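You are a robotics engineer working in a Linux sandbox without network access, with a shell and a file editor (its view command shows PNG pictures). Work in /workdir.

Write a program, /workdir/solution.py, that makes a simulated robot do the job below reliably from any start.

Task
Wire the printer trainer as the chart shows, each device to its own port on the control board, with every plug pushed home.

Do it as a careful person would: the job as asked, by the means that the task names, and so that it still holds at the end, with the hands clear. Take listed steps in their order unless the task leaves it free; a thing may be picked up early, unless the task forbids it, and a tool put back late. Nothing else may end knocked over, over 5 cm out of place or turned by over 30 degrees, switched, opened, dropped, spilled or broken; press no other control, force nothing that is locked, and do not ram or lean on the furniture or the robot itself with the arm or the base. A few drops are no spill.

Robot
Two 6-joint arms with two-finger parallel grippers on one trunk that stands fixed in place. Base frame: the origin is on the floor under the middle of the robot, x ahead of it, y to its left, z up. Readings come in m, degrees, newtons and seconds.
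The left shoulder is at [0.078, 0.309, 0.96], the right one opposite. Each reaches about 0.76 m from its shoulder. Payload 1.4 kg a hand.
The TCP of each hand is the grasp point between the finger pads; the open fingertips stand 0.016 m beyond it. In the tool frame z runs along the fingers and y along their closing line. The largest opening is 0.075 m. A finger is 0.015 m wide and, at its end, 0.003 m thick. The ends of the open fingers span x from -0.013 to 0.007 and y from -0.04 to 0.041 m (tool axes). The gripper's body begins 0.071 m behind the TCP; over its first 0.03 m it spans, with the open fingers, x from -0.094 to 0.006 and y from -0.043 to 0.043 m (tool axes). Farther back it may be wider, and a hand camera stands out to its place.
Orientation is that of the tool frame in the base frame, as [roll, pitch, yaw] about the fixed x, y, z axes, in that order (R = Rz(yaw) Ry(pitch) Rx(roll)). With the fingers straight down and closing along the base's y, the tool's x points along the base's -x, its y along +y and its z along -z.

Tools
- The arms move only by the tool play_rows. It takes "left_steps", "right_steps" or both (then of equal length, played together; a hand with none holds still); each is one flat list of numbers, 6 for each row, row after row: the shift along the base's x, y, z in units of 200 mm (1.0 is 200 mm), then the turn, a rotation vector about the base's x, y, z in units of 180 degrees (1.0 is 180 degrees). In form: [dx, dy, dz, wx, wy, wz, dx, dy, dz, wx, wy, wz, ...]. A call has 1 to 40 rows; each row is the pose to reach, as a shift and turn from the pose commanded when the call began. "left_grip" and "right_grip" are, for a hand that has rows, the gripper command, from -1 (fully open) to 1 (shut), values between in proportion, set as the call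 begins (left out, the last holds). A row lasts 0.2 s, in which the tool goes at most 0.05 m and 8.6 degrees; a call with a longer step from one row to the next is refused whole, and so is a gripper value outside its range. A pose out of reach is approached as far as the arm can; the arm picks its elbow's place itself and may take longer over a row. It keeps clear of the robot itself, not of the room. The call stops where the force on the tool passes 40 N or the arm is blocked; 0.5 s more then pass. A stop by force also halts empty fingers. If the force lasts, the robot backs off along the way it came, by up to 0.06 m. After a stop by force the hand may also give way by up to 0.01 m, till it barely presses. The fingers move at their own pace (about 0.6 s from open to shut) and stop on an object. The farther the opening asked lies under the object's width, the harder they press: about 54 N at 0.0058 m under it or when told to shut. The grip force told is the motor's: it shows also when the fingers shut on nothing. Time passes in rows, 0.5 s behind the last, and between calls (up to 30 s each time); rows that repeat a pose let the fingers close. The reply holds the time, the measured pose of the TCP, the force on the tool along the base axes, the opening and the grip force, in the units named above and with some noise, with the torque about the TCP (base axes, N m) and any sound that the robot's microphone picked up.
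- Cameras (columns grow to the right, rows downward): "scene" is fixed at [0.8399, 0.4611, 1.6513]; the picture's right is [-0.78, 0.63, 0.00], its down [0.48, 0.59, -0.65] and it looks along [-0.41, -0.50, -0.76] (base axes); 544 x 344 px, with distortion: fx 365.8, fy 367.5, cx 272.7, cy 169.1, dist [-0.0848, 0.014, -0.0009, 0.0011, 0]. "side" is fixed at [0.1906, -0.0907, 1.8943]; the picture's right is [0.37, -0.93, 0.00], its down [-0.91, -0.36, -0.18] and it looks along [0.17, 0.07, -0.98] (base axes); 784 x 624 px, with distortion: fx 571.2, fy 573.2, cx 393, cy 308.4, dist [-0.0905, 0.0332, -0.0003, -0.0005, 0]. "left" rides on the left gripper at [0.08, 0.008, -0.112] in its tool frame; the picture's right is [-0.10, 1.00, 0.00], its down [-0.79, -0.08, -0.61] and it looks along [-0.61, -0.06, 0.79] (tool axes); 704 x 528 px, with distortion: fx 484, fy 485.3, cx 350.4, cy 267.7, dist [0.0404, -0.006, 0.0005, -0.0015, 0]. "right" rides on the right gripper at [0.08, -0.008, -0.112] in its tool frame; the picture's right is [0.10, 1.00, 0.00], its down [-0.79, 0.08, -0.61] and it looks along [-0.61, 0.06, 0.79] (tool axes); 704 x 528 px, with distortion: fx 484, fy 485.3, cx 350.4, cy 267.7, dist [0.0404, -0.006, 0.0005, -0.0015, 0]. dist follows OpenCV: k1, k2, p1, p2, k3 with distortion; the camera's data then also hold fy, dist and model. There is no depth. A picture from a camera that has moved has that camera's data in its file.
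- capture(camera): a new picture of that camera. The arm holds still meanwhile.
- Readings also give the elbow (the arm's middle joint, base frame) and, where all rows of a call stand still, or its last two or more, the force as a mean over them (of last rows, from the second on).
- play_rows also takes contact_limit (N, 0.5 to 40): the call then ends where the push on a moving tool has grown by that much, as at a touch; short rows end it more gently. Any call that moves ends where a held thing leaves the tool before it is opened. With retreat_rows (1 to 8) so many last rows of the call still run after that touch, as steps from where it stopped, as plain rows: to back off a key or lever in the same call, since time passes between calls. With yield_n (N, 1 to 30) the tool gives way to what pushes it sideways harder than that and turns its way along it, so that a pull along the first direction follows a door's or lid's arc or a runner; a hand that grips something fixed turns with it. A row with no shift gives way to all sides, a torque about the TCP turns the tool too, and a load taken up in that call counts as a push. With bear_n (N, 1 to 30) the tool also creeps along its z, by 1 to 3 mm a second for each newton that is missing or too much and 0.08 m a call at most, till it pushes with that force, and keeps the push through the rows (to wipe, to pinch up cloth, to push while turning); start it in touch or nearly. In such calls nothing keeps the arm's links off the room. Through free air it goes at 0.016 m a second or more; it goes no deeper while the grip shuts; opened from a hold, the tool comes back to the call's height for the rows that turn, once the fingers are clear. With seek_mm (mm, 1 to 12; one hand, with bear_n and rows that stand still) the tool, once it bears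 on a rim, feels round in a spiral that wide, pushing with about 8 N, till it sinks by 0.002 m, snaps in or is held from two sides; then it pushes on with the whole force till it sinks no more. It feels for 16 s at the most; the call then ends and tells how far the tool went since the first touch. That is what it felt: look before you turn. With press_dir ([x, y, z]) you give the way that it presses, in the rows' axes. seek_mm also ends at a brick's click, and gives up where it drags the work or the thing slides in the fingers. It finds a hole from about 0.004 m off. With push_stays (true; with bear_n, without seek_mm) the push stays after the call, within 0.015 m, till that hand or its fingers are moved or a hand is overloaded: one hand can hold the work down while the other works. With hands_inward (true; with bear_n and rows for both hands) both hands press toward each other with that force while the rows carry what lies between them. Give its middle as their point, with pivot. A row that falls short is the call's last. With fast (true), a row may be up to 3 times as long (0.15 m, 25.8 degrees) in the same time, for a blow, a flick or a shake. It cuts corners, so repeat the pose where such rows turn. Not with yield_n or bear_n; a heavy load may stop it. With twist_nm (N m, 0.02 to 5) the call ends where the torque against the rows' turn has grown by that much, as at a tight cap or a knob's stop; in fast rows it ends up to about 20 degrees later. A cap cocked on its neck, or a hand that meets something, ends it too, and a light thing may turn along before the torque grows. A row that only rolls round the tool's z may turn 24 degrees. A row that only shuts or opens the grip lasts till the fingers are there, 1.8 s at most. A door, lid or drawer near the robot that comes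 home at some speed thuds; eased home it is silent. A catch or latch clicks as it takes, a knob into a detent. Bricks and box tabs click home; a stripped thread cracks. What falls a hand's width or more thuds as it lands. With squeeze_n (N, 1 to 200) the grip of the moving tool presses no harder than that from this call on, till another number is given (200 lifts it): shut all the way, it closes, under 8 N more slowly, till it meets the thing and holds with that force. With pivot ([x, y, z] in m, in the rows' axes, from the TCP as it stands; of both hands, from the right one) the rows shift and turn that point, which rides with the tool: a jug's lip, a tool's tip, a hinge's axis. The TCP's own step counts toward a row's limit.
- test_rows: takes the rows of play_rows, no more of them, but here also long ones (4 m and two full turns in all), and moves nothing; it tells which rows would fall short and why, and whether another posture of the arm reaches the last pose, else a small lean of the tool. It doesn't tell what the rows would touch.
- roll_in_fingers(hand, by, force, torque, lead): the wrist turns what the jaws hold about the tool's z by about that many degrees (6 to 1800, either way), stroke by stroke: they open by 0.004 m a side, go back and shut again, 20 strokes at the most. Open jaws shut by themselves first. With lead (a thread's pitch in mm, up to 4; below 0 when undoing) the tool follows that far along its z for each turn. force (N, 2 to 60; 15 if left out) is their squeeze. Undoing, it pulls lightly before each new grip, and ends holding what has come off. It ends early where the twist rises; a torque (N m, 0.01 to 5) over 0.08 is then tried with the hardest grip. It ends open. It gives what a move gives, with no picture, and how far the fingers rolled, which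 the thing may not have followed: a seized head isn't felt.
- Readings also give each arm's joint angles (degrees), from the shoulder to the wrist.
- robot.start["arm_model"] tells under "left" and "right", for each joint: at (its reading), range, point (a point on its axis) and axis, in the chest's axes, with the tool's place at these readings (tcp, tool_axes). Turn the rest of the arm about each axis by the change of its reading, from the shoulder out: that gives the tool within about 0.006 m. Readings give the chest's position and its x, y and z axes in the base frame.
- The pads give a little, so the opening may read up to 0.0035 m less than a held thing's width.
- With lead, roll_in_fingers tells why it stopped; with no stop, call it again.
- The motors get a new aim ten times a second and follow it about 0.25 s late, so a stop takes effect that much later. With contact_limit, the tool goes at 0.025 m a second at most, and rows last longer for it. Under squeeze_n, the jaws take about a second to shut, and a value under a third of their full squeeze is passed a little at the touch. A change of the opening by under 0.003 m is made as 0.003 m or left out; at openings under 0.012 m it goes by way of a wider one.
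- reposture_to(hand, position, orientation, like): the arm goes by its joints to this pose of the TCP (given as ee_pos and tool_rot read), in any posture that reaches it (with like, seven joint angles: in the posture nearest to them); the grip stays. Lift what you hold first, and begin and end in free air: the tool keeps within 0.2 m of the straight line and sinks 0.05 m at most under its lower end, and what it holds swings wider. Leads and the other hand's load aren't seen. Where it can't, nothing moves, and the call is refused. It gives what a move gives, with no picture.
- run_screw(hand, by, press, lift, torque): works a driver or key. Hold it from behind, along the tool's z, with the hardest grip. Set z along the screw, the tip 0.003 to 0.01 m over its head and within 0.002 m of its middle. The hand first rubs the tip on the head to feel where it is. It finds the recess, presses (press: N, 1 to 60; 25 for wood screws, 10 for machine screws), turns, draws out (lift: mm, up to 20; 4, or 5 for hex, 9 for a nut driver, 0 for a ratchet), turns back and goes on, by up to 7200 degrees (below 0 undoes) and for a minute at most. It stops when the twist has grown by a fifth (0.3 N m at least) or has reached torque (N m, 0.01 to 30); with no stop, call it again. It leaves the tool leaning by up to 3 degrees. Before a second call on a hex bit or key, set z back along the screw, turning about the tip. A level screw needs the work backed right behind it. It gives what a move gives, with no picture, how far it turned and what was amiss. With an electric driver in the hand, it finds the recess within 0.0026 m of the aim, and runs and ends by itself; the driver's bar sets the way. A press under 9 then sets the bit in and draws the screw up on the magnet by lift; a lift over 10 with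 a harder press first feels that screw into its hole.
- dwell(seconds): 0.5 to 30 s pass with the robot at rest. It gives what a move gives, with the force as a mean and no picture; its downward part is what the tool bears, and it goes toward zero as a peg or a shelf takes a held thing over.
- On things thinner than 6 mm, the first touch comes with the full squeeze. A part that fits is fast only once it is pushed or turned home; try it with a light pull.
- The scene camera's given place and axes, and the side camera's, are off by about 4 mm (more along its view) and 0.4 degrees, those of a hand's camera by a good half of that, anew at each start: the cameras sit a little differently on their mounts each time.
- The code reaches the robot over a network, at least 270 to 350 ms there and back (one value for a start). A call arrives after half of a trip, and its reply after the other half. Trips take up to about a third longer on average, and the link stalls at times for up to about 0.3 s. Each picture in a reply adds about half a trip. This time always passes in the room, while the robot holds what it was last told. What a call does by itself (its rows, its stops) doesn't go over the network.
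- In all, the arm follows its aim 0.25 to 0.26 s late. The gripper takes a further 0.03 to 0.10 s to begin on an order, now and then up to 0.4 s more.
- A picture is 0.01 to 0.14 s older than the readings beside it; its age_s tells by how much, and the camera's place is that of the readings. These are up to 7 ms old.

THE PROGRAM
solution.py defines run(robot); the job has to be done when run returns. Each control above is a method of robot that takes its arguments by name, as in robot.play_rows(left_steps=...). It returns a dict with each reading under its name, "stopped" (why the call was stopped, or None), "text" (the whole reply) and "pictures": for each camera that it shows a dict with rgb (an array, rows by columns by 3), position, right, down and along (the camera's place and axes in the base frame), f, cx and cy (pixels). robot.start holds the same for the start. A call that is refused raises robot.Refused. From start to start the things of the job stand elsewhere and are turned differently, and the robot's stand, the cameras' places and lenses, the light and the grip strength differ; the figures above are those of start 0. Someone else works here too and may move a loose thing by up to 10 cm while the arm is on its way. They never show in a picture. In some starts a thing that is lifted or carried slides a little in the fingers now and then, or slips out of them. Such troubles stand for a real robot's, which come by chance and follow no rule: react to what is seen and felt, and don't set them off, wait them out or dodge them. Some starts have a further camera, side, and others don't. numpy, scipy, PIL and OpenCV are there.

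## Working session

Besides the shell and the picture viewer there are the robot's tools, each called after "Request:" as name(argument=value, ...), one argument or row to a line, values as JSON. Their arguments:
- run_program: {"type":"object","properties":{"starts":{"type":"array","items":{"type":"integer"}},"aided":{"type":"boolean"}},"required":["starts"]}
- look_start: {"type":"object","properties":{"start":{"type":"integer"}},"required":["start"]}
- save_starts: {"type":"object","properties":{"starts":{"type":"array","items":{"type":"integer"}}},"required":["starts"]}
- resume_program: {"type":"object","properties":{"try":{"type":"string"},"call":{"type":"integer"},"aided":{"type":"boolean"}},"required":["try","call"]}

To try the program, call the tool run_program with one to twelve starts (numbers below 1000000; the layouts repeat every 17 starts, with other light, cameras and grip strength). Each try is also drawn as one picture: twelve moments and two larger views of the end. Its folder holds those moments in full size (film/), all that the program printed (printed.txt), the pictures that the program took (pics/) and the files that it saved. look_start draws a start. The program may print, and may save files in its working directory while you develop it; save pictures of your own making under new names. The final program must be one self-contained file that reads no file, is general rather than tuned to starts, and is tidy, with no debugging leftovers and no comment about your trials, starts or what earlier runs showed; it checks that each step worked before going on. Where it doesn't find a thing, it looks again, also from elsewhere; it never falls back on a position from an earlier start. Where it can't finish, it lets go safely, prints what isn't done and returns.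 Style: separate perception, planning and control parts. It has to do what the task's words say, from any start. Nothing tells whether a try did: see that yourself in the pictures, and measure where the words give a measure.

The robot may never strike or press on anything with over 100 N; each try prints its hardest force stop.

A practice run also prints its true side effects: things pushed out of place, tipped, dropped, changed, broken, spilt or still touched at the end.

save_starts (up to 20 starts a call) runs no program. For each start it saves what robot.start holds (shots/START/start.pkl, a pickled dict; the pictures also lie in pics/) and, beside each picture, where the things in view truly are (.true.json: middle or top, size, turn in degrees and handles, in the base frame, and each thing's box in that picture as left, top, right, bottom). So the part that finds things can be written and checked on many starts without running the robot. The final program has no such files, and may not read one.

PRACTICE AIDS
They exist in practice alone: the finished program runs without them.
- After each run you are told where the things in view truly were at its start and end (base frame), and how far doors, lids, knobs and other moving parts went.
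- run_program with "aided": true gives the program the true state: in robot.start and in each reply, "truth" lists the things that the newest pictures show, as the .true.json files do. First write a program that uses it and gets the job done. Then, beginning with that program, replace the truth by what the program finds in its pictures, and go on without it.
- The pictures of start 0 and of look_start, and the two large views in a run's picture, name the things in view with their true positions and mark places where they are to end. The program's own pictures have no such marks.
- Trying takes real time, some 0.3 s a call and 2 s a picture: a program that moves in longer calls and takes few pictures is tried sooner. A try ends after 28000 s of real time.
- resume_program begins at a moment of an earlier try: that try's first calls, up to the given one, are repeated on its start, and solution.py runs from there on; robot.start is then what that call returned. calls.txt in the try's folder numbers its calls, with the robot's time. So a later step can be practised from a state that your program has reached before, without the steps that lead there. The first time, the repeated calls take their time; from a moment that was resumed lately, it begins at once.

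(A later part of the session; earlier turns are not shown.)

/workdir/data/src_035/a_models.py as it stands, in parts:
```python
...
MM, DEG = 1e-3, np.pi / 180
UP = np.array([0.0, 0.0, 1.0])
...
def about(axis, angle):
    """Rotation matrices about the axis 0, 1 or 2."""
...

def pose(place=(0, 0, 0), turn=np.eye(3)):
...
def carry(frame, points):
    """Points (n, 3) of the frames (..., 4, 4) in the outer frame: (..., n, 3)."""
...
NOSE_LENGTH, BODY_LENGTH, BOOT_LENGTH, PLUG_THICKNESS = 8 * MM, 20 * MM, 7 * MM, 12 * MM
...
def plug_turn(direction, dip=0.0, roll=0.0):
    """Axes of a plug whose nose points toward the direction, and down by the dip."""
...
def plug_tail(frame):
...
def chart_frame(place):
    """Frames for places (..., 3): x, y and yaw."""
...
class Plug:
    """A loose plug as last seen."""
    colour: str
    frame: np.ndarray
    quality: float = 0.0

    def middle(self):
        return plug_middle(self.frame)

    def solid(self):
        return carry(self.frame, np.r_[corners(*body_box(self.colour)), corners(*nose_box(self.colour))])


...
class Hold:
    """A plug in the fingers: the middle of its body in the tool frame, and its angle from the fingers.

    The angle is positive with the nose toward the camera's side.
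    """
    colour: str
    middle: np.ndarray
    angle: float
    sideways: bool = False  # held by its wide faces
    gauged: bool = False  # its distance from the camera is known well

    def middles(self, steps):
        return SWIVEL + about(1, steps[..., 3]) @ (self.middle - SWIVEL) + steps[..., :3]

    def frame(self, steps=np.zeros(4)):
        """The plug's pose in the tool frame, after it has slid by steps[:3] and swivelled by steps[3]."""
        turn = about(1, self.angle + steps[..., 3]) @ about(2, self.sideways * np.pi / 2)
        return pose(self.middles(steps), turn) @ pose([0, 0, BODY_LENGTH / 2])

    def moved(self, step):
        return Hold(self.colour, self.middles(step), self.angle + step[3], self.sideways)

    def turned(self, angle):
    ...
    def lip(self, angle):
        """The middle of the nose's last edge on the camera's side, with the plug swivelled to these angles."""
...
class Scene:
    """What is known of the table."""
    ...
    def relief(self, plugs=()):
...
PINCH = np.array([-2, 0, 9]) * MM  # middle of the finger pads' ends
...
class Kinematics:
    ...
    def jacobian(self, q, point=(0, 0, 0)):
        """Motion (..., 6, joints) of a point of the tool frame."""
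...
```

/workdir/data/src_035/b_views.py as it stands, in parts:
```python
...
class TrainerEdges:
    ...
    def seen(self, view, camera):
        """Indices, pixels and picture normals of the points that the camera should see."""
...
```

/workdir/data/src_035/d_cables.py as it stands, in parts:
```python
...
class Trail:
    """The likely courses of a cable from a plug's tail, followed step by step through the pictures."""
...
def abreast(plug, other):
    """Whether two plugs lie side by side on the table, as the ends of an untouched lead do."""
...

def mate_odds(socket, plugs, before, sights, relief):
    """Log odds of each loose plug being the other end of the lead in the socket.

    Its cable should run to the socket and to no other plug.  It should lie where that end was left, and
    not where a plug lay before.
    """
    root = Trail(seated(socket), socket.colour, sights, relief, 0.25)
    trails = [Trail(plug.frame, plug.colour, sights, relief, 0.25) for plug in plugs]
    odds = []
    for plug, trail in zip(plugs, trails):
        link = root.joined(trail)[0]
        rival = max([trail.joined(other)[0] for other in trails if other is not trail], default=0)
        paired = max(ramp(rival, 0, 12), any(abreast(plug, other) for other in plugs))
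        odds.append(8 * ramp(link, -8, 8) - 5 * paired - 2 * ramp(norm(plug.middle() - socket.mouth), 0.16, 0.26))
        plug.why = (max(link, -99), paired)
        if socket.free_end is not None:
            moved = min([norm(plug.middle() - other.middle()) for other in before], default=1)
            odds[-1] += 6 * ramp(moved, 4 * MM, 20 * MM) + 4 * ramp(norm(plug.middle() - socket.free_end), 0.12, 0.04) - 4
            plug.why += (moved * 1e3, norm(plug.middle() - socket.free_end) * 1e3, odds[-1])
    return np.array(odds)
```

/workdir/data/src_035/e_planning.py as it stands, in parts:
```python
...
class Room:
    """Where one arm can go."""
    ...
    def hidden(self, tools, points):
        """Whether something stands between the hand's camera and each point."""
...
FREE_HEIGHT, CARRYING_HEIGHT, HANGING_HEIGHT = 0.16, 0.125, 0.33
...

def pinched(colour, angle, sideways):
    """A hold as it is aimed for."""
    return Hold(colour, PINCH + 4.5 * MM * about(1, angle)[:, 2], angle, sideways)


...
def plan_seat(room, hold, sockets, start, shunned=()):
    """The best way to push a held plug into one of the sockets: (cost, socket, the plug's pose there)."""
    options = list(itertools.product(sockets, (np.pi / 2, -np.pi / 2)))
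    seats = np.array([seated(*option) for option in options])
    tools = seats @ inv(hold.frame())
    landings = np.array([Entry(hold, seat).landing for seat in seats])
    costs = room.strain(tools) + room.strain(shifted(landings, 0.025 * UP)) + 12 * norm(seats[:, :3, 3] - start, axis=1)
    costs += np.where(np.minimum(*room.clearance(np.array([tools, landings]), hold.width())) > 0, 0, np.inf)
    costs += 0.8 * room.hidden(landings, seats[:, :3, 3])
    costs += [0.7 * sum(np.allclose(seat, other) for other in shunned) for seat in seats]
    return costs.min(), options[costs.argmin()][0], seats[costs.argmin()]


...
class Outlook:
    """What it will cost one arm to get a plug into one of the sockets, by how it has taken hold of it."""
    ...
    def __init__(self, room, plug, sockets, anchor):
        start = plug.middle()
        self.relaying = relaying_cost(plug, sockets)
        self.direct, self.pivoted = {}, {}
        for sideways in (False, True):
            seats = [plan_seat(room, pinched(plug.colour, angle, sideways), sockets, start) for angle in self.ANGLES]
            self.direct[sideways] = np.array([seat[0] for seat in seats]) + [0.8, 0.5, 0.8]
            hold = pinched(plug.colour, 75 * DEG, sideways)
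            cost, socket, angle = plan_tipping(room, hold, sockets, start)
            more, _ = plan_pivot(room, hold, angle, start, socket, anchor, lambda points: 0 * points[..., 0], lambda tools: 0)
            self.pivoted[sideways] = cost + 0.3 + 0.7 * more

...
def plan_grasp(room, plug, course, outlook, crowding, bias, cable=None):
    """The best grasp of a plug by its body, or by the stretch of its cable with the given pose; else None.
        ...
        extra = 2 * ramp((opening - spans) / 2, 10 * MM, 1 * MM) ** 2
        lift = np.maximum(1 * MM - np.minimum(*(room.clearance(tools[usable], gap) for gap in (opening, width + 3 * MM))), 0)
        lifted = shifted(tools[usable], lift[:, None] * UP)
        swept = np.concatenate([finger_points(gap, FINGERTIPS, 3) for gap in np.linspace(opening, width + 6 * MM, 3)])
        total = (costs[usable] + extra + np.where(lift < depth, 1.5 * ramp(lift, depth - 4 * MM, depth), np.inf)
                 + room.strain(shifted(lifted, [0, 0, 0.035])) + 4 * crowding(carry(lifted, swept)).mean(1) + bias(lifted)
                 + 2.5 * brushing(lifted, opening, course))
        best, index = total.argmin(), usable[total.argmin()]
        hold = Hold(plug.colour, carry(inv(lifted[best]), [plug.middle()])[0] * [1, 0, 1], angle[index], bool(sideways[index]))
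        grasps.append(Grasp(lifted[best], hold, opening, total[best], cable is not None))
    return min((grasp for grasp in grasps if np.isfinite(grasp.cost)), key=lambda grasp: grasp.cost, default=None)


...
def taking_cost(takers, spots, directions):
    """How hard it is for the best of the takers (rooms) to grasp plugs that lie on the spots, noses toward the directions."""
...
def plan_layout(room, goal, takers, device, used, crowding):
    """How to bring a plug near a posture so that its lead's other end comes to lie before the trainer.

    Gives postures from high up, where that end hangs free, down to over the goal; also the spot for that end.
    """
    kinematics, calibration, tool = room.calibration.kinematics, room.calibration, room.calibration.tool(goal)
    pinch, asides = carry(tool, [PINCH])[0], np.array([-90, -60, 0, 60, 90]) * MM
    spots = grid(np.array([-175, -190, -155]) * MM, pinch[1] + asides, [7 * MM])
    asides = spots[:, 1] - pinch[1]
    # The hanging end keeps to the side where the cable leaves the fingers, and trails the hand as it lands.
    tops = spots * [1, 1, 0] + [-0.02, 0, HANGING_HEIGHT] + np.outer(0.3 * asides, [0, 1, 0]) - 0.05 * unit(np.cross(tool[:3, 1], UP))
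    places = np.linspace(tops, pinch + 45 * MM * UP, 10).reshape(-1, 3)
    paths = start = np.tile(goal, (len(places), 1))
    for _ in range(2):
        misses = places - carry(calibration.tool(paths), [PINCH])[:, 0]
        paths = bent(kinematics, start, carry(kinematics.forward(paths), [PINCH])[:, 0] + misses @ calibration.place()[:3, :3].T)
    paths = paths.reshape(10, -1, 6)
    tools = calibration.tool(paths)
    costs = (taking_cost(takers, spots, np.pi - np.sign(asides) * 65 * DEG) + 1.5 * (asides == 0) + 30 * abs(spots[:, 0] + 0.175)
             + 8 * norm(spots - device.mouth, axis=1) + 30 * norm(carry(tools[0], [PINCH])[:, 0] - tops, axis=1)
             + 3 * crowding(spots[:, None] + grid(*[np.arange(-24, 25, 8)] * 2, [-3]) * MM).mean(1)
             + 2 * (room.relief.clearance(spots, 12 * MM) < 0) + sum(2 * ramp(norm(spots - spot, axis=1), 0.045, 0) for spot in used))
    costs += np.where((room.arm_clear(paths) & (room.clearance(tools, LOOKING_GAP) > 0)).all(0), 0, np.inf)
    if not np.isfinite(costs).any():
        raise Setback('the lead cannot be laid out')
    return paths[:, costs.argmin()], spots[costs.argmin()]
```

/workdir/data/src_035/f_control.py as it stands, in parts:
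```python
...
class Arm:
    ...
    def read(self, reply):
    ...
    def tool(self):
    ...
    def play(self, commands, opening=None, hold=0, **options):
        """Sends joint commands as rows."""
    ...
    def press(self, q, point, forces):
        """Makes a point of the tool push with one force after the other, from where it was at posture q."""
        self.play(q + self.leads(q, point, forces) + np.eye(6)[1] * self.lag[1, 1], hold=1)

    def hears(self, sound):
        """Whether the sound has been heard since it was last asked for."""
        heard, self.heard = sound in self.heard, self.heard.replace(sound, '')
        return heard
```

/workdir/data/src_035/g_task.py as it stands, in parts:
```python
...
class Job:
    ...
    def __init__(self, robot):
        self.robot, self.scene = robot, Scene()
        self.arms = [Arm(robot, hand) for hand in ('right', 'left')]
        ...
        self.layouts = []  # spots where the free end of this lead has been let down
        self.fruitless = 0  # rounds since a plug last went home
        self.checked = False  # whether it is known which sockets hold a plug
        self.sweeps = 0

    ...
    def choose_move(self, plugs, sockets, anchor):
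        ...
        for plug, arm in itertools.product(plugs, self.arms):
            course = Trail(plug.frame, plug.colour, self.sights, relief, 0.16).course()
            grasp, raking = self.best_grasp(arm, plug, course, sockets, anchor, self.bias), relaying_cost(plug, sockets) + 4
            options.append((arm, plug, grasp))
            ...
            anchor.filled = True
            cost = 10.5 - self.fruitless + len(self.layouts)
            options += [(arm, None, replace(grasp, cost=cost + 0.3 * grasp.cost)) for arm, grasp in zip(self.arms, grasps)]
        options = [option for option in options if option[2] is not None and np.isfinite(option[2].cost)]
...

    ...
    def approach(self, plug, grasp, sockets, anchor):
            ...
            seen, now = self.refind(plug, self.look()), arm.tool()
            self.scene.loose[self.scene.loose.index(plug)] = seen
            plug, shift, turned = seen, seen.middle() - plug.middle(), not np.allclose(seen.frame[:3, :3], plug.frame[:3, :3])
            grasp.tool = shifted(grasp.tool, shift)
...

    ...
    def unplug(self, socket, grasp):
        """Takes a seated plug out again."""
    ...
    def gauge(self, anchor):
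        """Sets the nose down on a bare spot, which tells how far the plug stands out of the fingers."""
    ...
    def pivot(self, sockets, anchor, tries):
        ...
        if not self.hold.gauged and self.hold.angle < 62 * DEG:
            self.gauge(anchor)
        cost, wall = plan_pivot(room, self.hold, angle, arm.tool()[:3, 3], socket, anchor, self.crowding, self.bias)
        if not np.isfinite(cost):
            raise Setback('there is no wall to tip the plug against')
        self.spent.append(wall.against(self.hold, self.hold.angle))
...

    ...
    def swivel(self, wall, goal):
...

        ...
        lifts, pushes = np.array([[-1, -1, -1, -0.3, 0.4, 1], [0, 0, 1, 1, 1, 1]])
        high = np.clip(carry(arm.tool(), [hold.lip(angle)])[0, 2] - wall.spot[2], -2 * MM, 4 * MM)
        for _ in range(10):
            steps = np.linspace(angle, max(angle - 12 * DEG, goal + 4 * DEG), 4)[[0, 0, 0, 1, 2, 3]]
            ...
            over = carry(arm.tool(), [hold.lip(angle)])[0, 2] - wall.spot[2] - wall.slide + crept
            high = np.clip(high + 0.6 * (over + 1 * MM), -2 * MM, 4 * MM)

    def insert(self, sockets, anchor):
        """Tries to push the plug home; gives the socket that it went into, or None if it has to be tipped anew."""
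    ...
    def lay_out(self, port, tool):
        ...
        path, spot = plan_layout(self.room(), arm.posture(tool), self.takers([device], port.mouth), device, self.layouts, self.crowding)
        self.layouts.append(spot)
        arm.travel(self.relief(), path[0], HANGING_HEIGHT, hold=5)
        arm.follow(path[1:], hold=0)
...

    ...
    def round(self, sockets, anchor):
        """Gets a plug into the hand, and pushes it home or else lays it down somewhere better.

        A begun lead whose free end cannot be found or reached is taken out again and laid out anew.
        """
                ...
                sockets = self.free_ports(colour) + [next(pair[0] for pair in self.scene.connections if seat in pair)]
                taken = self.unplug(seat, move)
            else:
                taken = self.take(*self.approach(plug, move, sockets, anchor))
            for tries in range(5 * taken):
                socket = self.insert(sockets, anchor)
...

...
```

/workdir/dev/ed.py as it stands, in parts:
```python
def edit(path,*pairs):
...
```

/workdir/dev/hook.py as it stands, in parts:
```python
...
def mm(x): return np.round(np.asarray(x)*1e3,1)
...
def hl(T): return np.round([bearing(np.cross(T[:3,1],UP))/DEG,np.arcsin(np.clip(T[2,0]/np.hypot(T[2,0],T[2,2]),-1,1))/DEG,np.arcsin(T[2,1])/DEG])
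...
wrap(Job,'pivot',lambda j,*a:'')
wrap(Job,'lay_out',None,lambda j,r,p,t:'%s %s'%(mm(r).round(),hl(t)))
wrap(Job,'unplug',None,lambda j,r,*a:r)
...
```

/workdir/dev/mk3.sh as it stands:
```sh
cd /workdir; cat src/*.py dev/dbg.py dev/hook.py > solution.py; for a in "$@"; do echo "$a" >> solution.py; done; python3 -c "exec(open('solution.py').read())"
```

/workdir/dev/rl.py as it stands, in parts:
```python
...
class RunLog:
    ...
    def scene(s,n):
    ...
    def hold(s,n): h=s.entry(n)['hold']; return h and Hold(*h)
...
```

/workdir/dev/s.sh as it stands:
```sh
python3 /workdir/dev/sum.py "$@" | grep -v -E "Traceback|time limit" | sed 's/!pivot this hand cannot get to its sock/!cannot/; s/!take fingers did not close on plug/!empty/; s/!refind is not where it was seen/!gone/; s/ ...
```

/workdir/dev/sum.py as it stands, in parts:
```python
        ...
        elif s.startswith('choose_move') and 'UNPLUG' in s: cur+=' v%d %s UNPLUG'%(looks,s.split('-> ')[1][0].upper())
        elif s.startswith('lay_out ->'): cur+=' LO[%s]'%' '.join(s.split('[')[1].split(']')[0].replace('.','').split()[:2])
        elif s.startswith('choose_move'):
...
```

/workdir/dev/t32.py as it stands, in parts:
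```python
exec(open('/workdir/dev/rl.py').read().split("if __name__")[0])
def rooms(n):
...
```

```bash
cd /workdir; cat > /tmp/e5.py <<'EOF'
import sys; sys.path.insert(0,'/workdir/dev')
from ed import edit
edit('src/a_models.py',
"    quality: float = 0.0\n\n    def middle", "    quality: float = 0.0\n    bend: float = 0.0  # its lead bends back on the right of the nose (1) or on the left (-1), where that matters\n\n    def middle",
"    gauged: bool = False  # its distance from the camera is known well\n", "    gauged: bool = False  # its distance from the camera is known well\n    bend: float = 0.0  # the side of the tool's y on which its lead bends back, where that matters\n",
"        return Hold(self.colour, self.middles(step), self.angle + step[3], self.sideways)", "        return replace(self, middle=self.middles(step), angle=self.angle + step[3], gauged=False)")
edit('src/d_cables.py', "def mate_odds(", '''def lead_bend(plug, others, course):
    """On which side of a plug's nose its lead bends back: 1 is right, -1 is left."""
    ends = [other.middle() for other in others if other.colour == plug.colour and abreast(plug, other)] + [course[-1]]
    return np.sign((ends[0] - plug.middle()) @ np.cross(plug.frame[:3, 2], UP))


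def mate_odds(''')
edit('src/e_planning.py',
'''def pinched(colour, angle, sideways):
    """A hold as it is aimed for."""
    return Hold(colour, PINCH + 4.5 * MM * about(1, angle)[:, 2], angle, sideways)
''','''def pinched(colour, angle, sideways, bend=0):
    """A hold as it is aimed for."""
    return Hold(colour, PINCH + 4.5 * MM * about(1, angle)[:, 2], angle, sideways, bend=bend * (not sideways))


def bends_away(hold, tools):
    """Whether the held plug's lead bends away from the robot; its free end then does not stay on the bare table."""
    return hold.bend * tools[..., 0, 1] > 0
''',
"    costs += 0.8 * room.hidden(landings, seats[:, :3, 3])\n","    costs += 0.8 * room.hidden(landings, seats[:, :3, 3]) + 4 * bends_away(hold, tools)\n",
"pinched(plug.colour, angle, sideways), sockets, start) for","pinched(plug.colour, angle, sideways, plug.bend), sockets, start) for",
"hold = pinched(plug.colour, 75 * DEG, sideways)","hold = pinched(plug.colour, 75 * DEG, sideways, plug.bend)",
"        hold = Hold(plug.colour, carry(inv(lifted[best]), [plug.middle()])[0] * [1, 0, 1], angle[index], bool(sideways[index]))\n",
"""        hold = replace(pinched(plug.colour, angle[index], bool(sideways[index]), plug.bend),
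                       middle=carry(inv(lifted[best]), [plug.middle()])[0] * [1, 0, 1])
""",
"np.array([-90, -60, 0, 60, 90]) * MM","np.array([-60, -20, 20, 60]) * MM",
"[-0.02, 0, HANGING_HEIGHT]","[-0.013, 0, HANGING_HEIGHT]",
"    costs = (taking_cost(takers, spots, np.pi - np.sign(asides) * 65 * DEG) + 1.5 * (asides == 0) + 30","    costs = (taking_cost(takers, spots, np.pi - np.sign(asides) * 65 * DEG) + (abs(asides) < 0.03) + 30")
edit('src/f_control.py',
'''        """Makes a point of the tool push with one force after the other, from where it was at posture q."""
        self.play(q + self.leads(q, point, forces) + np.eye(6)[1] * self.lag[1, 1], hold=1)
''','''        """Makes a point of the tool push with one force after the other, from where it was at posture q.

        The shoulder keeps the point down where the other joints, in giving way, would lift it.
        """
        leads, climbs = self.leads(q, point, forces), self.kinematics.jacobian(q, point)[2]
        rises = (leads - np.clip(leads, *self.lag) * [1, 0, 1, 1, 1, 1]) @ climbs
        leads[:, 1] += self.lag[1, 1] - np.maximum(rises + 3.5 * MM, 0) / climbs[1]
        self.play(q + leads, hold=1)
''')
edit('src/g_task.py',
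"        self.fruitless = 0  # rounds since a plug last went home\n","        self.awkward = False  # whether this lead bends away from the robot\n        self.fruitless = 0  # rounds since a plug last went home\n",
"""            course = Trail(plug.frame, plug.colour, self.sights, relief, 0.16).course()
""","""            course = Trail(plug.frame, plug.colour, self.sights, relief, 0.22).course()
            plug.bend, course = lead_bend(plug, self.scene.loose, course) * (anchor is None), course[:21]
""",
"cost = 10.5 - self.fruitless + len(self.layouts)\n","cost = 10.5 - self.fruitless + len(self.layouts) + 3 * self.awkward\n",
"            self.scene.loose[self.scene.loose.index(plug)] = seen\n","            self.scene.loose[self.scene.loose.index(plug)], seen.bend = seen, plug.bend\n",
"""            self.gauge(anchor)
        cost, wall = plan_pivot""","""            self.gauge(anchor)
            if self.hold.angle < angle + 5 * DEG:
                return
        cost, wall = plan_pivot""",
"        high = np.clip(carry(arm.tool(), [hold.lip(angle)])[0, 2] - wall.spot[2], -2 * MM, 4 * MM)\n",
"        high = np.clip(carry(arm.tool(), [hold.lip(angle)])[0, 2] - wall.spot[2], -2 * MM, 4 * MM) + 2 * MM\n",
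"high = np.clip(high + 0.6 * (over + 1 * MM), -2 * MM, 4 * MM)","high = np.clip(high + 0.7 * (over + 1.5 * MM), -2 * MM, 7 * MM)",
"        self.layouts.append(spot)\n","        self.layouts, self.awkward = self.layouts + [spot], bool(bends_away(self.hold, tool))\n",
"""                taken = self.unplug(seat, move)
""","""                taken = self.unplug(seat, move)
                if self.awkward or len(self.layouts) > 2:
                    taken, self.layouts = False, []
""",
"is taken out again and laid out anew.","is taken out again, and laid out or begun anew.")
edit('dev/hook.py',"'%s %s'%(mm(r).round(),hl(t)))","'%s %s bend %d %s'%(mm(r).round(),hl(t),j.hold.bend,'AWAY'*j.awkward))")
edit('dev/sum.py',"cur+=' LO[%s]'%' '.join(s.split('[')[1].split(']')[0].replace('.','').split()[:2])","cur+=' LO%s%s'%(s.split('[')[1].split(']')[0].replace('.','').split()[1],'away'*('AWAY' in s)+'?'*('bend 0' in s))")
EOF
python3 /tmp/e5.py; sh dev/mk3.sh LIMIT=1000; cat > dev/t41.py <<'EOF'
import sys; sys.argv[0]='x'
exec(open('/workdir/dev/t32.py').read())
import json
# U-front availability for the leads as they lie
for n in range(17):
    sc=Scene(); sc.chart=chart_frame(np.array([.19,0,0])); R=rooms(n); B=np.r_[CENTRES[n],.74]
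    T={}
    for f in glob.glob('/workdir/shots/%d/**/*.true.json'%n,recursive=True):
        d=json.load(open(f)); d=d if isinstance(d,list) else d.get('things',d)
        for t in d:
            if 'plug' in t['name']: T[tuple(np.round(t['centre'],3))]=t
    plugs=[]
    for c,t in T.items():
        c=np.array(c)-B; yaw=t['yaw']*DEG; d=yaw+np.pi/2
        if np.sin(d)*c[1]>0: d+=np.pi
        F=pose(c,plug_turn(d,0))@pose([0,0,BODY_LENGTH/2]); plugs.append(Plug(t['name'].split()[0],F))
    sc.loose=plugs; o=[]
    for p in sorted(plugs,key=lambda p:(p.colour,p.middle()[1]>0,p.middle()[0])):
        course=plug_tail(p.frame)-np.outer(np.arange(21)*8*MM,p.frame[:3,2]); course[:,2]=2*MM
        p.bend=lead_bend(p,plugs,course); best=(99,'-')
        socks=[a for a,b in sc.connections if a.colour==p.colour]
        for h,c in R.items():
            room=Room(c,sc.relief([q for q in plugs if q is not p])); ol=Outlook(room,p,socks,None)
            g=plan_grasp(room,p,course,ol,lambda x:0*x[...,0],lambda t:0)
            if g and g.cost<best[0]:
                cost,s,seat=plan_seat(room,g.hold.turned(21*DEG),socks,p.middle())
                best=(g.cost,h[0]+('-' if not np.isfinite(cost) else 'A' if bends_away(g.hold,seat@inv(g.hold.turned(21*DEG).frame())) else 'F'))
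        o.append('%s%s%.0f%s'%(p.colour[0],'LR'[int(p.middle()[1]<0)],*best))
    print(n,CENTRES[n],' '.join(o),flush=True)
EOF
timeout 500 python3 dev/t41.py
```

```text
0 (0.51, -0.19) bR4rF bR5rF bR5rF bR6rF bL5rF bL99- bL6l- bL8l- yL10l- yL11l-
1 (0.51, 0.01) bR5rF bR9rA bR4rF bR8rA bL3lF bL99- bL2lF bL6lA yL5lF yL9lA
2 (0.41, -0.24) bR4rF bR5rF bR4rF bR5rF bL5rF bL3rF bL7rF bL5rF yL8rF yL10rF
3 (0.41, -0.23) bR4rF bR6rF bR5rF bR6rF bL6rF bL3rF bL6rF bL5rF yL5rF yL7rF
4 (0.46, -0.24) bR4rF bR4rF bR4rF bR4rF bL4rF bL2rF bL6rF bL6rF yL9rF yL11l-
5 (0.51, -0.14) bR5rF bR8rA bR4rF bR8rA bL5lF bL8lA bL5lF bL8l- yL9l- yL10l-
6 (0.41, -0.09) bR5rF bR9rA bR9rA bR9rA bL6lF bL7rF bL4lF bL8lA yL99- yL99-
7 (0.51, -0.09) bR5rF bR8rA bR4rF bR8rA bL4lF bL8lA bL4lF bL8lA yL9l- yL10l-
8 (0.41, -0.19) bR7rF bR7rA bR4rF bR6rA bL6lF bL6rF bL5lF bL3rF yL8rF yL9rF
9 (0.41, -0.24) bR5rF bR4rF bR4rF bR4rF bL5rF bL3rF bL99- bL7rF yL6rF yL8rF
10 (0.51, -0.24) bR4rF bR4rF bR4rF bR4rF bL6rF bL4rF bL4rF bL5rF yL10l- yL11l-
11 (0.46, -0.14) bR5rF bR9rA bR4rF bR8rA bL5lF bL6lF bL8lA bL5rF yL10l- yL10l-
12 (0.41, -0.19) bR4rF bR6rA bR5rF bR7rA bL7rA bL3rF bL99- bL11l- yL10l- yL10l-
13 (0.41, -0.24) bR6rF bR5rF bR4rF bR5rF bL6rF bL3rF bL6rF bL4rF yL10rF yL10l-
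14 (0.41, -0.09) bR5rF bR8rA bR99- bR13rA bL5lF bL8lA bL4lF bL8lA yL6lF yL10lA
15 (0.46, -0.14) bR5rF bR9rA bR4rF bR8rA bL5lF bL5rF bL99- bL99- yL9l- yL10l-
16 (0.51, -0.09) bR4rF bR8rA bR4rF bR9rA bL4lF bL5lF bL7lA bL8lA yL9l- yL10l-
```

```bash
cd /workdir; sh dev/mk3.sh LIMIT=4300 DIAG=False; mkdir -p data/src_036; cp src/*.py data/src_036/
```

```text
(no output)
```

Request:
run_program(
  starts=[34,35,36,38,40,42,45,46],
  aided=true,
)

```text
start 34: the program ran to its end; ended at 3200 s after 1470 calls; force stops 1, the hardest at 40 N; side effects: none; picture: runs/036_start34/film.png
truly, at the start (base frame, m): black lead middle [0.337, 0.077, 0.743]; black plug middle [0.322, -0.02, 0.746], turned -177.0 degrees; black plug middle [0.362, -0.018, 0.746], turned -177.0 degrees; black lead middle [0.347, -0.504, 0.743]; black plug middle [0.368, -0.407, 0.746], turned -23.0 degrees; black plug middle [0.405, -0.423, 0.746], turned -23.0 degrees; black lead middle [0.469, 0.168, 0.743]; black plug middle [0.435, 0.076, 0.746], turned 171.0 degrees; black plug middle [0.474, 0.069, 0.746], turned 171.0 degrees; black lead middle [0.491, -0.567, 0.744]; black plug middle [0.472, -0.47, 0.746], turned 0.0 degrees; black plug middle [0.512, -0.47, 0.746], turned 0.0 degrees; yellow lead middle [0.568, 0.162, 0.743]; yellow plug middle [0.515, 0.079, 0.746], turned 159.0 degrees; yellow plug middle [0.552, 0.065, 0.746], turned 159.0 degrees; blue lead middle [0.535, -0.504, 0.743]
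truly, at the end (base frame, m): black lead middle [0.539, -0.062, 0.802]; black plug middle [0.454, -0.07, 0.784], turned 1.0 degrees; black plug middle [0.533, -0.135, 0.778], turned -179.0 degrees; black lead middle [0.538, -0.086, 0.796]; black plug middle [0.454, -0.15, 0.784], turned 178.0 degrees; black plug middle [0.532, -0.025, 0.778], turned 179.0 degrees; black lead middle [0.52, -0.171, 0.861]; black plug middle [0.454, -0.19, 0.784], turned 2.0 degrees; black plug middle [0.533, -0.19, 0.778], turned 179.0 degrees; black lead middle [0.476, -0.196, 0.788]; black plug middle [0.454, -0.11, 0.784], turned 1.0 degrees; black plug middle [0.533, -0.3, 0.778], turned 1.0 degrees; yellow lead middle [0.527, -0.258, 0.788]; yellow plug middle [0.533, -0.355, 0.778], turned 0.0 degrees; yellow plug middle [0.453, -0.23, 0.784], turned 0.0 degrees; blue lead middle [0.468, -0.159, 0.815]

start 35: the program ran to its end; ended at 3335 s after 1509 calls; force stops 1, the hardest at 40 N; side effects: lead heat b is still touched; picture: runs/036_start35/film.png
truly, at the start (base frame, m): black lead middle [0.338, 0.299, 0.743]; black plug middle [0.32, 0.202, 0.746], turned -179.0 degrees; black plug middle [0.36, 0.203, 0.746], turned -179.0 degrees; black lead middle [0.392, -0.315, 0.744]; black plug middle [0.334, -0.232, 0.746], turned 24.0 degrees; black plug middle [0.371, -0.22, 0.746], turned 25.0 degrees; black lead middle [0.475, 0.341, 0.743]; black plug middle [0.439, 0.249, 0.746], turned 171.0 degrees; black plug middle [0.479, 0.243, 0.746], turned 171.0 degrees; black lead middle [0.461, -0.313, 0.744]; black plug middle [0.465, -0.214, 0.746], turned -13.0 degrees; black plug middle [0.504, -0.223, 0.746], turned -14.0 degrees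; yellow lead middle [0.545, 0.345, 0.743]; yellow plug middle [0.518, 0.251, 0.746], turned 176.0 degrees; yellow plug middle [0.558, 0.248, 0.746], turned 176.0 degrees; blue lead middle [0.543, -0.365, 0.743]
truly, at the end (base frame, m): black lead middle [0.514, 0.006, 0.787]; black plug middle [0.454, 0.09, 0.784], turned 1.0 degrees; black plug middle [0.533, -0.1, 0.778], turned 179.0 degrees; black lead middle [0.509, 0.096, 0.797]; black plug middle [0.533, 0.175, 0.778], turned 179.0 degrees; black plug middle [0.457, 0.05, 0.786], turned 180.0 degrees; black lead middle [0.467, 0.076, 0.792]; black plug middle [0.453, 0.13, 0.785], turned 1.0 degrees; black plug middle [0.532, 0.065, 0.778], turned 1.0 degrees; black lead middle [0.489, 0.002, 0.794]; black plug middle [0.455, 0.01, 0.784], turned 180.0 degrees; black plug middle [0.533, 0.009, 0.778], turned 1.0 degrees; yellow lead middle [0.508, -0.099, 0.82]; yellow plug middle [0.454, -0.03, 0.784], turned 2.0 degrees; yellow plug middle [0.533, -0.156, 0.778], turned 178.0 degrees; blue lead middle [0.51, 0.03, 0.799]

start 36: the program ran to its end; ended at 3610 s after 1543 calls; force stops 0; side effects: none; picture: runs/036_start36/film.png
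truly, at the start (base frame, m): black lead middle [0.286, 0.133, 0.743]; black plug middle [0.261, 0.038, 0.746], turned 178.0 degrees; black plug middle [0.301, 0.036, 0.746], turned 178.0 degrees; black lead middle [0.303, -0.628, 0.744]; black plug middle [0.293, -0.53, 0.746], turned -7.0 degrees; black plug middle [0.333, -0.533, 0.746], turned -7.0 degrees; black lead middle [0.387, 0.15, 0.744]; black plug middle [0.346, 0.06, 0.746], turned 166.0 degrees; black plug middle [0.382, 0.051, 0.746], turned 168.0 degrees; black lead middle [0.292, -0.573, 0.743]; black plug middle [0.274, -0.476, 0.746], turned -1.0 degrees; black plug middle [0.313, -0.477, 0.746], turned -1.0 degrees; yellow lead middle [0.433, 0.14, 0.744]; yellow plug middle [0.43, 0.04, 0.746], turned -172.0 degrees; yellow plug middle [0.469, 0.049, 0.746], turned -171.0 degrees; blue lead middle [0.463, -0.626, 0.743]
truly, at the end (base frame, m): black lead middle [0.429, -0.131, 0.788]; black plug middle [0.433, -0.185, 0.778], turned 1.0 degrees; black plug middle [0.354, -0.12, 0.784], turned 179.0 degrees; black lead middle [0.406, -0.124, 0.794]; black plug middle [0.433, -0.075, 0.778], turned 2.0 degrees; black plug middle [0.354, -0.199, 0.784], turned 1.0 degrees; black lead middle [0.401, -0.261, 0.788]; black plug middle [0.433, -0.35, 0.778], turned 1.0 degrees; black plug middle [0.355, -0.16, 0.784], turned 0.0 degrees; black lead middle [0.41, -0.237, 0.788]; black plug middle [0.355, -0.241, 0.785], turned 1.0 degrees; black plug middle [0.431, -0.24, 0.779], turned 179.0 degrees; yellow lead middle [0.463, -0.462, 0.758]; yellow plug middle [0.496, -0.509, 0.752], turned -61.0 degrees; yellow plug middle [0.439, -0.387, 0.762], turned 96.0 degrees; blue lead middle [0.465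, -0.628, 0.743]

start 38: the program ran to its end; ended at 3233 s after 1495 calls; force stops 2, the hardest at 40 N; side effects: none; picture: runs/036_start38/film.png
truly, at the start (base frame, m): black lead middle [0.287, 0.069, 0.743]; black plug middle [0.297, -0.029, 0.746], turned -162.0 degrees; black plug middle [0.336, -0.016, 0.746], turned -162.0 degrees; black lead middle [0.404, -0.57, 0.743]; black plug middle [0.345, -0.491, 0.746], turned 25.0 degrees; black plug middle [0.381, -0.474, 0.746], turned 25.0 degrees; black lead middle [0.36, 0.148, 0.743]; black plug middle [0.367, 0.05, 0.746], turned -164.0 degrees; black plug middle [0.406, 0.06, 0.746], turned -164.0 degrees; black lead middle [0.472, -0.567, 0.743]; black plug middle [0.435, -0.475, 0.746], turned 10.0 degrees; black plug middle [0.474, -0.468, 0.746], turned 10.0 degrees; yellow lead middle [0.454, 0.145, 0.743]; yellow plug middle [0.471, 0.048, 0.746], turned -158.0 degrees; yellow plug middle [0.508, 0.063, 0.746], turned -158.0 degrees; blue lead middle [0.557, -0.557, 0.743]
truly, at the end (base frame, m): black lead middle [0.483, -0.129, 0.786]; black plug middle [0.483, -0.185, 0.778], turned -179.0 degrees; black plug middle [0.404, -0.12, 0.785], turned 178.0 degrees; black lead middle [0.467, -0.264, 0.79]; black plug middle [0.404, -0.16, 0.784], turned 179.0 degrees; black plug middle [0.483, -0.35, 0.778], turned 1.0 degrees; black lead middle [0.468, -0.126, 0.788]; black plug middle [0.404, -0.2, 0.784], turned 1.0 degrees; black plug middle [0.483, -0.075, 0.778], turned 179.0 degrees; black lead middle [0.377, -0.128, 0.786]; black plug middle [0.405, -0.24, 0.785], turned 179.0 degrees; black plug middle [0.343, -0.045, 0.764], turned -157.0 degrees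; yellow lead middle [0.457, -0.353, 0.791]; yellow plug middle [0.483, -0.406, 0.778], turned -1.0 degrees; yellow plug middle [0.404, -0.28, 0.784], turned 0.0 degrees; blue lead middle [0.437, -0.202, 0.814]

start 40: the program ran to its end; ended at 3259 s after 1450 calls; force stops 3, the hardest at 58 N; side effects: lead fan a is still touched; picture: runs/036_start40/film.png
truly, at the start (base frame, m): black lead middle [0.24, 0.237, 0.743]; black plug middle [0.251, 0.139, 0.746], turned -162.0 degrees; black plug middle [0.289, 0.152, 0.746], turned -162.0 degrees; black lead middle [0.272, -0.455, 0.743]; black plug middle [0.28, -0.356, 0.746], turned -16.0 degrees; black plug middle [0.318, -0.367, 0.746], turned -16.0 degrees; black lead middle [0.401, 0.3, 0.743]; black plug middle [0.343, 0.224, 0.746], turned 156.0 degrees; black plug middle [0.375, 0.203, 0.746], turned 156.0 degrees; black lead middle [0.403, -0.466, 0.743]; black plug middle [0.363, -0.375, 0.746], turned 13.0 degrees; black plug middle [0.402, -0.367, 0.746], turned 13.0 degrees; yellow lead middle [0.441, 0.315, 0.745]; yellow plug middle [0.455, 0.217, 0.746], turned -164.0 degrees; yellow plug middle [0.471, 0.226, 0.746], turned -173.0 degrees; blue lead middle [0.558, -0.472, 0.743]
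truly, at the end (base frame, m): black lead middle [0.419, -0.104, 0.788]; black plug middle [0.353, -0.009, 0.785], turned 0.0 degrees; black plug middle [0.432, -0.2, 0.778], turned -178.0 degrees; black lead middle [0.392, -0.04, 0.79]; black plug middle [0.353, -0.09, 0.784], turned 179.0 degrees; black plug middle [0.434, -0.089, 0.779], turned 178.0 degrees; black lead middle [0.381, 0.023, 0.785]; black plug middle [0.354, 0.03, 0.784], turned 0.0 degrees; black plug middle [0.433, -0.035, 0.778], turned 1.0 degrees; black lead middle [0.426, -0.005, 0.815]; black plug middle [0.354, -0.05, 0.784], turned 179.0 degrees; black plug middle [0.432, 0.075, 0.778], turned 2.0 degrees; yellow lead middle [0.378, -0.2, 0.794]; yellow plug middle [0.433, -0.255, 0.778], turned 179.0 degrees; yellow plug middle [0.354, -0.13, 0.784], turned -180.0 degrees; blue lead middle [0.309, -0.336, 0.76]

start 42: the program ran to its end; ended at 3094 s after 1403 calls; force stops 2, the hardest at 42 N; side effects: none; picture: runs/036_start42/film.png
truly, at the start (base frame, m): black lead middle [0.287, 0.216, 0.743]; black plug middle [0.267, 0.119, 0.746], turned -180.0 degrees; black plug middle [0.307, 0.119, 0.746], turned -180.0 degrees; black lead middle [0.229, -0.546, 0.743]; black plug middle [0.228, -0.447, 0.746], turned -11.0 degrees; black plug middle [0.267, -0.455, 0.746], turned -11.0 degrees; black lead middle [0.342, 0.125, 0.743]; black plug middle [0.316, 0.03, 0.746], turned 178.0 degrees; black plug middle [0.356, 0.029, 0.746], turned 178.0 degrees; black lead middle [0.428, -0.526, 0.743]; black plug middle [0.385, -0.437, 0.746], turned 14.0 degrees; black plug middle [0.424, -0.427, 0.746], turned 14.0 degrees; yellow lead middle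 [0.449, 0.139, 0.743]; yellow plug middle [0.398, 0.055, 0.746], turned 160.0 degrees; yellow plug middle [0.435, 0.041, 0.746], turned 160.0 degrees; blue lead middle [0.531, -0.566, 0.743]
truly, at the end (base frame, m): black lead middle [0.426, -0.08, 0.79]; black plug middle [0.433, -0.135, 0.778], turned -178.0 degrees; black plug middle [0.355, -0.07, 0.784], turned 178.0 degrees; black lead middle [0.399, -0.064, 0.791]; black plug middle [0.354, -0.15, 0.784], turned 179.0 degrees; black plug middle [0.433, -0.025, 0.781], turned 1.0 degrees; black lead middle [0.415, -0.211, 0.789]; black plug middle [0.433, -0.3, 0.778], turned 0.0 degrees; black plug middle [0.354, -0.11, 0.784], turned -1.0 degrees; black lead middle [0.397, -0.135, 0.801]; black plug middle [0.354, -0.19, 0.784], turned 178.0 degrees; black plug middle [0.433, -0.19, 0.778], turned 179.0 degrees; yellow lead middle [0.435, -0.296, 0.809]; yellow plug middle [0.354, -0.23, 0.784], turned 2.0 degrees; yellow plug middle [0.433, -0.355, 0.778], turned 0.0 degrees; blue lead middle [0.41, -0.162, 0.81]

start 45: the program ran to its end; ended at 3309 s after 1547 calls; force stops 2, the hardest at 40 N; side effects: lead heat a is still touched; picture: runs/036_start45/film.png
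truly, at the start (base frame, m): black lead middle [0.354, 0.249, 0.743]; black plug middle [0.3, 0.167, 0.746], turned 159.0 degrees; black plug middle [0.337, 0.152, 0.746], turned 159.0 degrees; black lead middle [0.297, -0.516, 0.743]; black plug middle [0.329, -0.422, 0.746], turned -30.0 degrees; black plug middle [0.363, -0.442, 0.746], turned -30.0 degrees; black lead middle [0.316, 0.173, 0.747]; black plug middle [0.325, 0.078, 0.746], turned -165.0 degrees; black plug middle [0.364, 0.088, 0.746], turned -165.0 degrees; black lead middle [0.392, -0.46, 0.743]; black plug middle [0.396, -0.36, 0.746], turned -17.0 degrees; black plug middle [0.434, -0.371, 0.746], turned -17.0 degrees; yellow lead middle [0.442, 0.202, 0.743]; yellow plug middle [0.461, 0.106, 0.746], turned -157.0 degrees; yellow plug middle [0.498, 0.121, 0.746], turned -157.0 degrees; blue lead middle [0.594, -0.443, 0.743]
truly, at the end (base frame, m): black lead middle [0.461, -0.165, 0.784]; black plug middle [0.404, -0.06, 0.784], turned 2.0 degrees; black plug middle [0.483, -0.25, 0.778], turned 178.0 degrees; black lead middle [0.45, -0.087, 0.793]; black plug middle [0.405, -0.14, 0.784], turned 179.0 degrees; black plug middle [0.483, -0.14, 0.778], turned 178.0 degrees; black lead middle [0.456, -0.082, 0.786]; black plug middle [0.404, -0.02, 0.784], turned 2.0 degrees; black plug middle [0.483, -0.085, 0.778], turned 178.0 degrees; black lead middle [0.436, -0.036, 0.807]; black plug middle [0.405, -0.1, 0.784], turned 180.0 degrees; black plug middle [0.483, 0.025, 0.778], turned -1.0 degrees; yellow lead middle [0.472, -0.23, 0.812]; yellow plug middle [0.404, -0.18, 0.784], turned -179.0 degrees; yellow plug middle [0.483, -0.306, 0.778], turned 179.0 degrees; blue lead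 middle [0.423, -0.1, 0.816]

start 46: the program ran to its end; ended at 3296 s after 1506 calls; force stops 0; side effects: lead heat b is still touched; lead heat is still touched; picture: runs/036_start46/film.png
truly, at the start (base frame, m): black lead middle [0.253, 0.133, 0.743]; black plug middle [0.256, 0.034, 0.746], turned -166.0 degrees; black plug middle [0.295, 0.044, 0.746], turned -166.0 degrees; black lead middle [0.295, -0.541, 0.743]; black plug middle [0.289, -0.442, 0.746], turned -8.0 degrees; black plug middle [0.329, -0.448, 0.746], turned -8.0 degrees; black lead middle [0.372, 0.192, 0.744]; black plug middle [0.327, 0.102, 0.746], turned 164.0 degrees; black plug middle [0.352, 0.101, 0.746], turned 153.0 degrees; black lead middle [0.402, -0.578, 0.743]; black plug middle [0.385, -0.481, 0.746], turned -1.0 degrees; black plug middle [0.425, -0.482, 0.746], turned -1.0 degrees; yellow lead middle [0.428, 0.18, 0.744]; yellow plug middle [0.417, 0.086, 0.746], turned -173.0 degrees; yellow plug middle [0.452, 0.082, 0.746], turned -175.0 degrees; blue lead middle [0.521, -0.553, 0.743]
truly, at the end (base frame, m): black lead middle [0.43, -0.077, 0.782]; black plug middle [0.433, -0.135, 0.778], turned 1.0 degrees; black plug middle [0.354, -0.07, 0.784], turned 178.0 degrees; black lead middle [0.372, -0.054, 0.783]; black plug middle [0.353, -0.15, 0.784], turned 180.0 degrees; black plug middle [0.434, -0.025, 0.778], turned 178.0 degrees; black lead middle [0.422, -0.205, 0.792]; black plug middle [0.433, -0.3, 0.778], turned -179.0 degrees; black plug middle [0.354, -0.11, 0.784], turned 178.0 degrees; black lead middle [0.42, -0.144, 0.803]; black plug middle [0.433, -0.19, 0.778], turned -179.0 degrees; black plug middle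 [0.355, -0.19, 0.784], turned 178.0 degrees; yellow lead middle [0.376, -0.299, 0.787]; yellow plug middle [0.354, -0.231, 0.785], turned -178.0 degrees; yellow plug middle [0.433, -0.355, 0.778], turned 180.0 degrees; blue lead middle [0.384, -0.156, 0.814]
```

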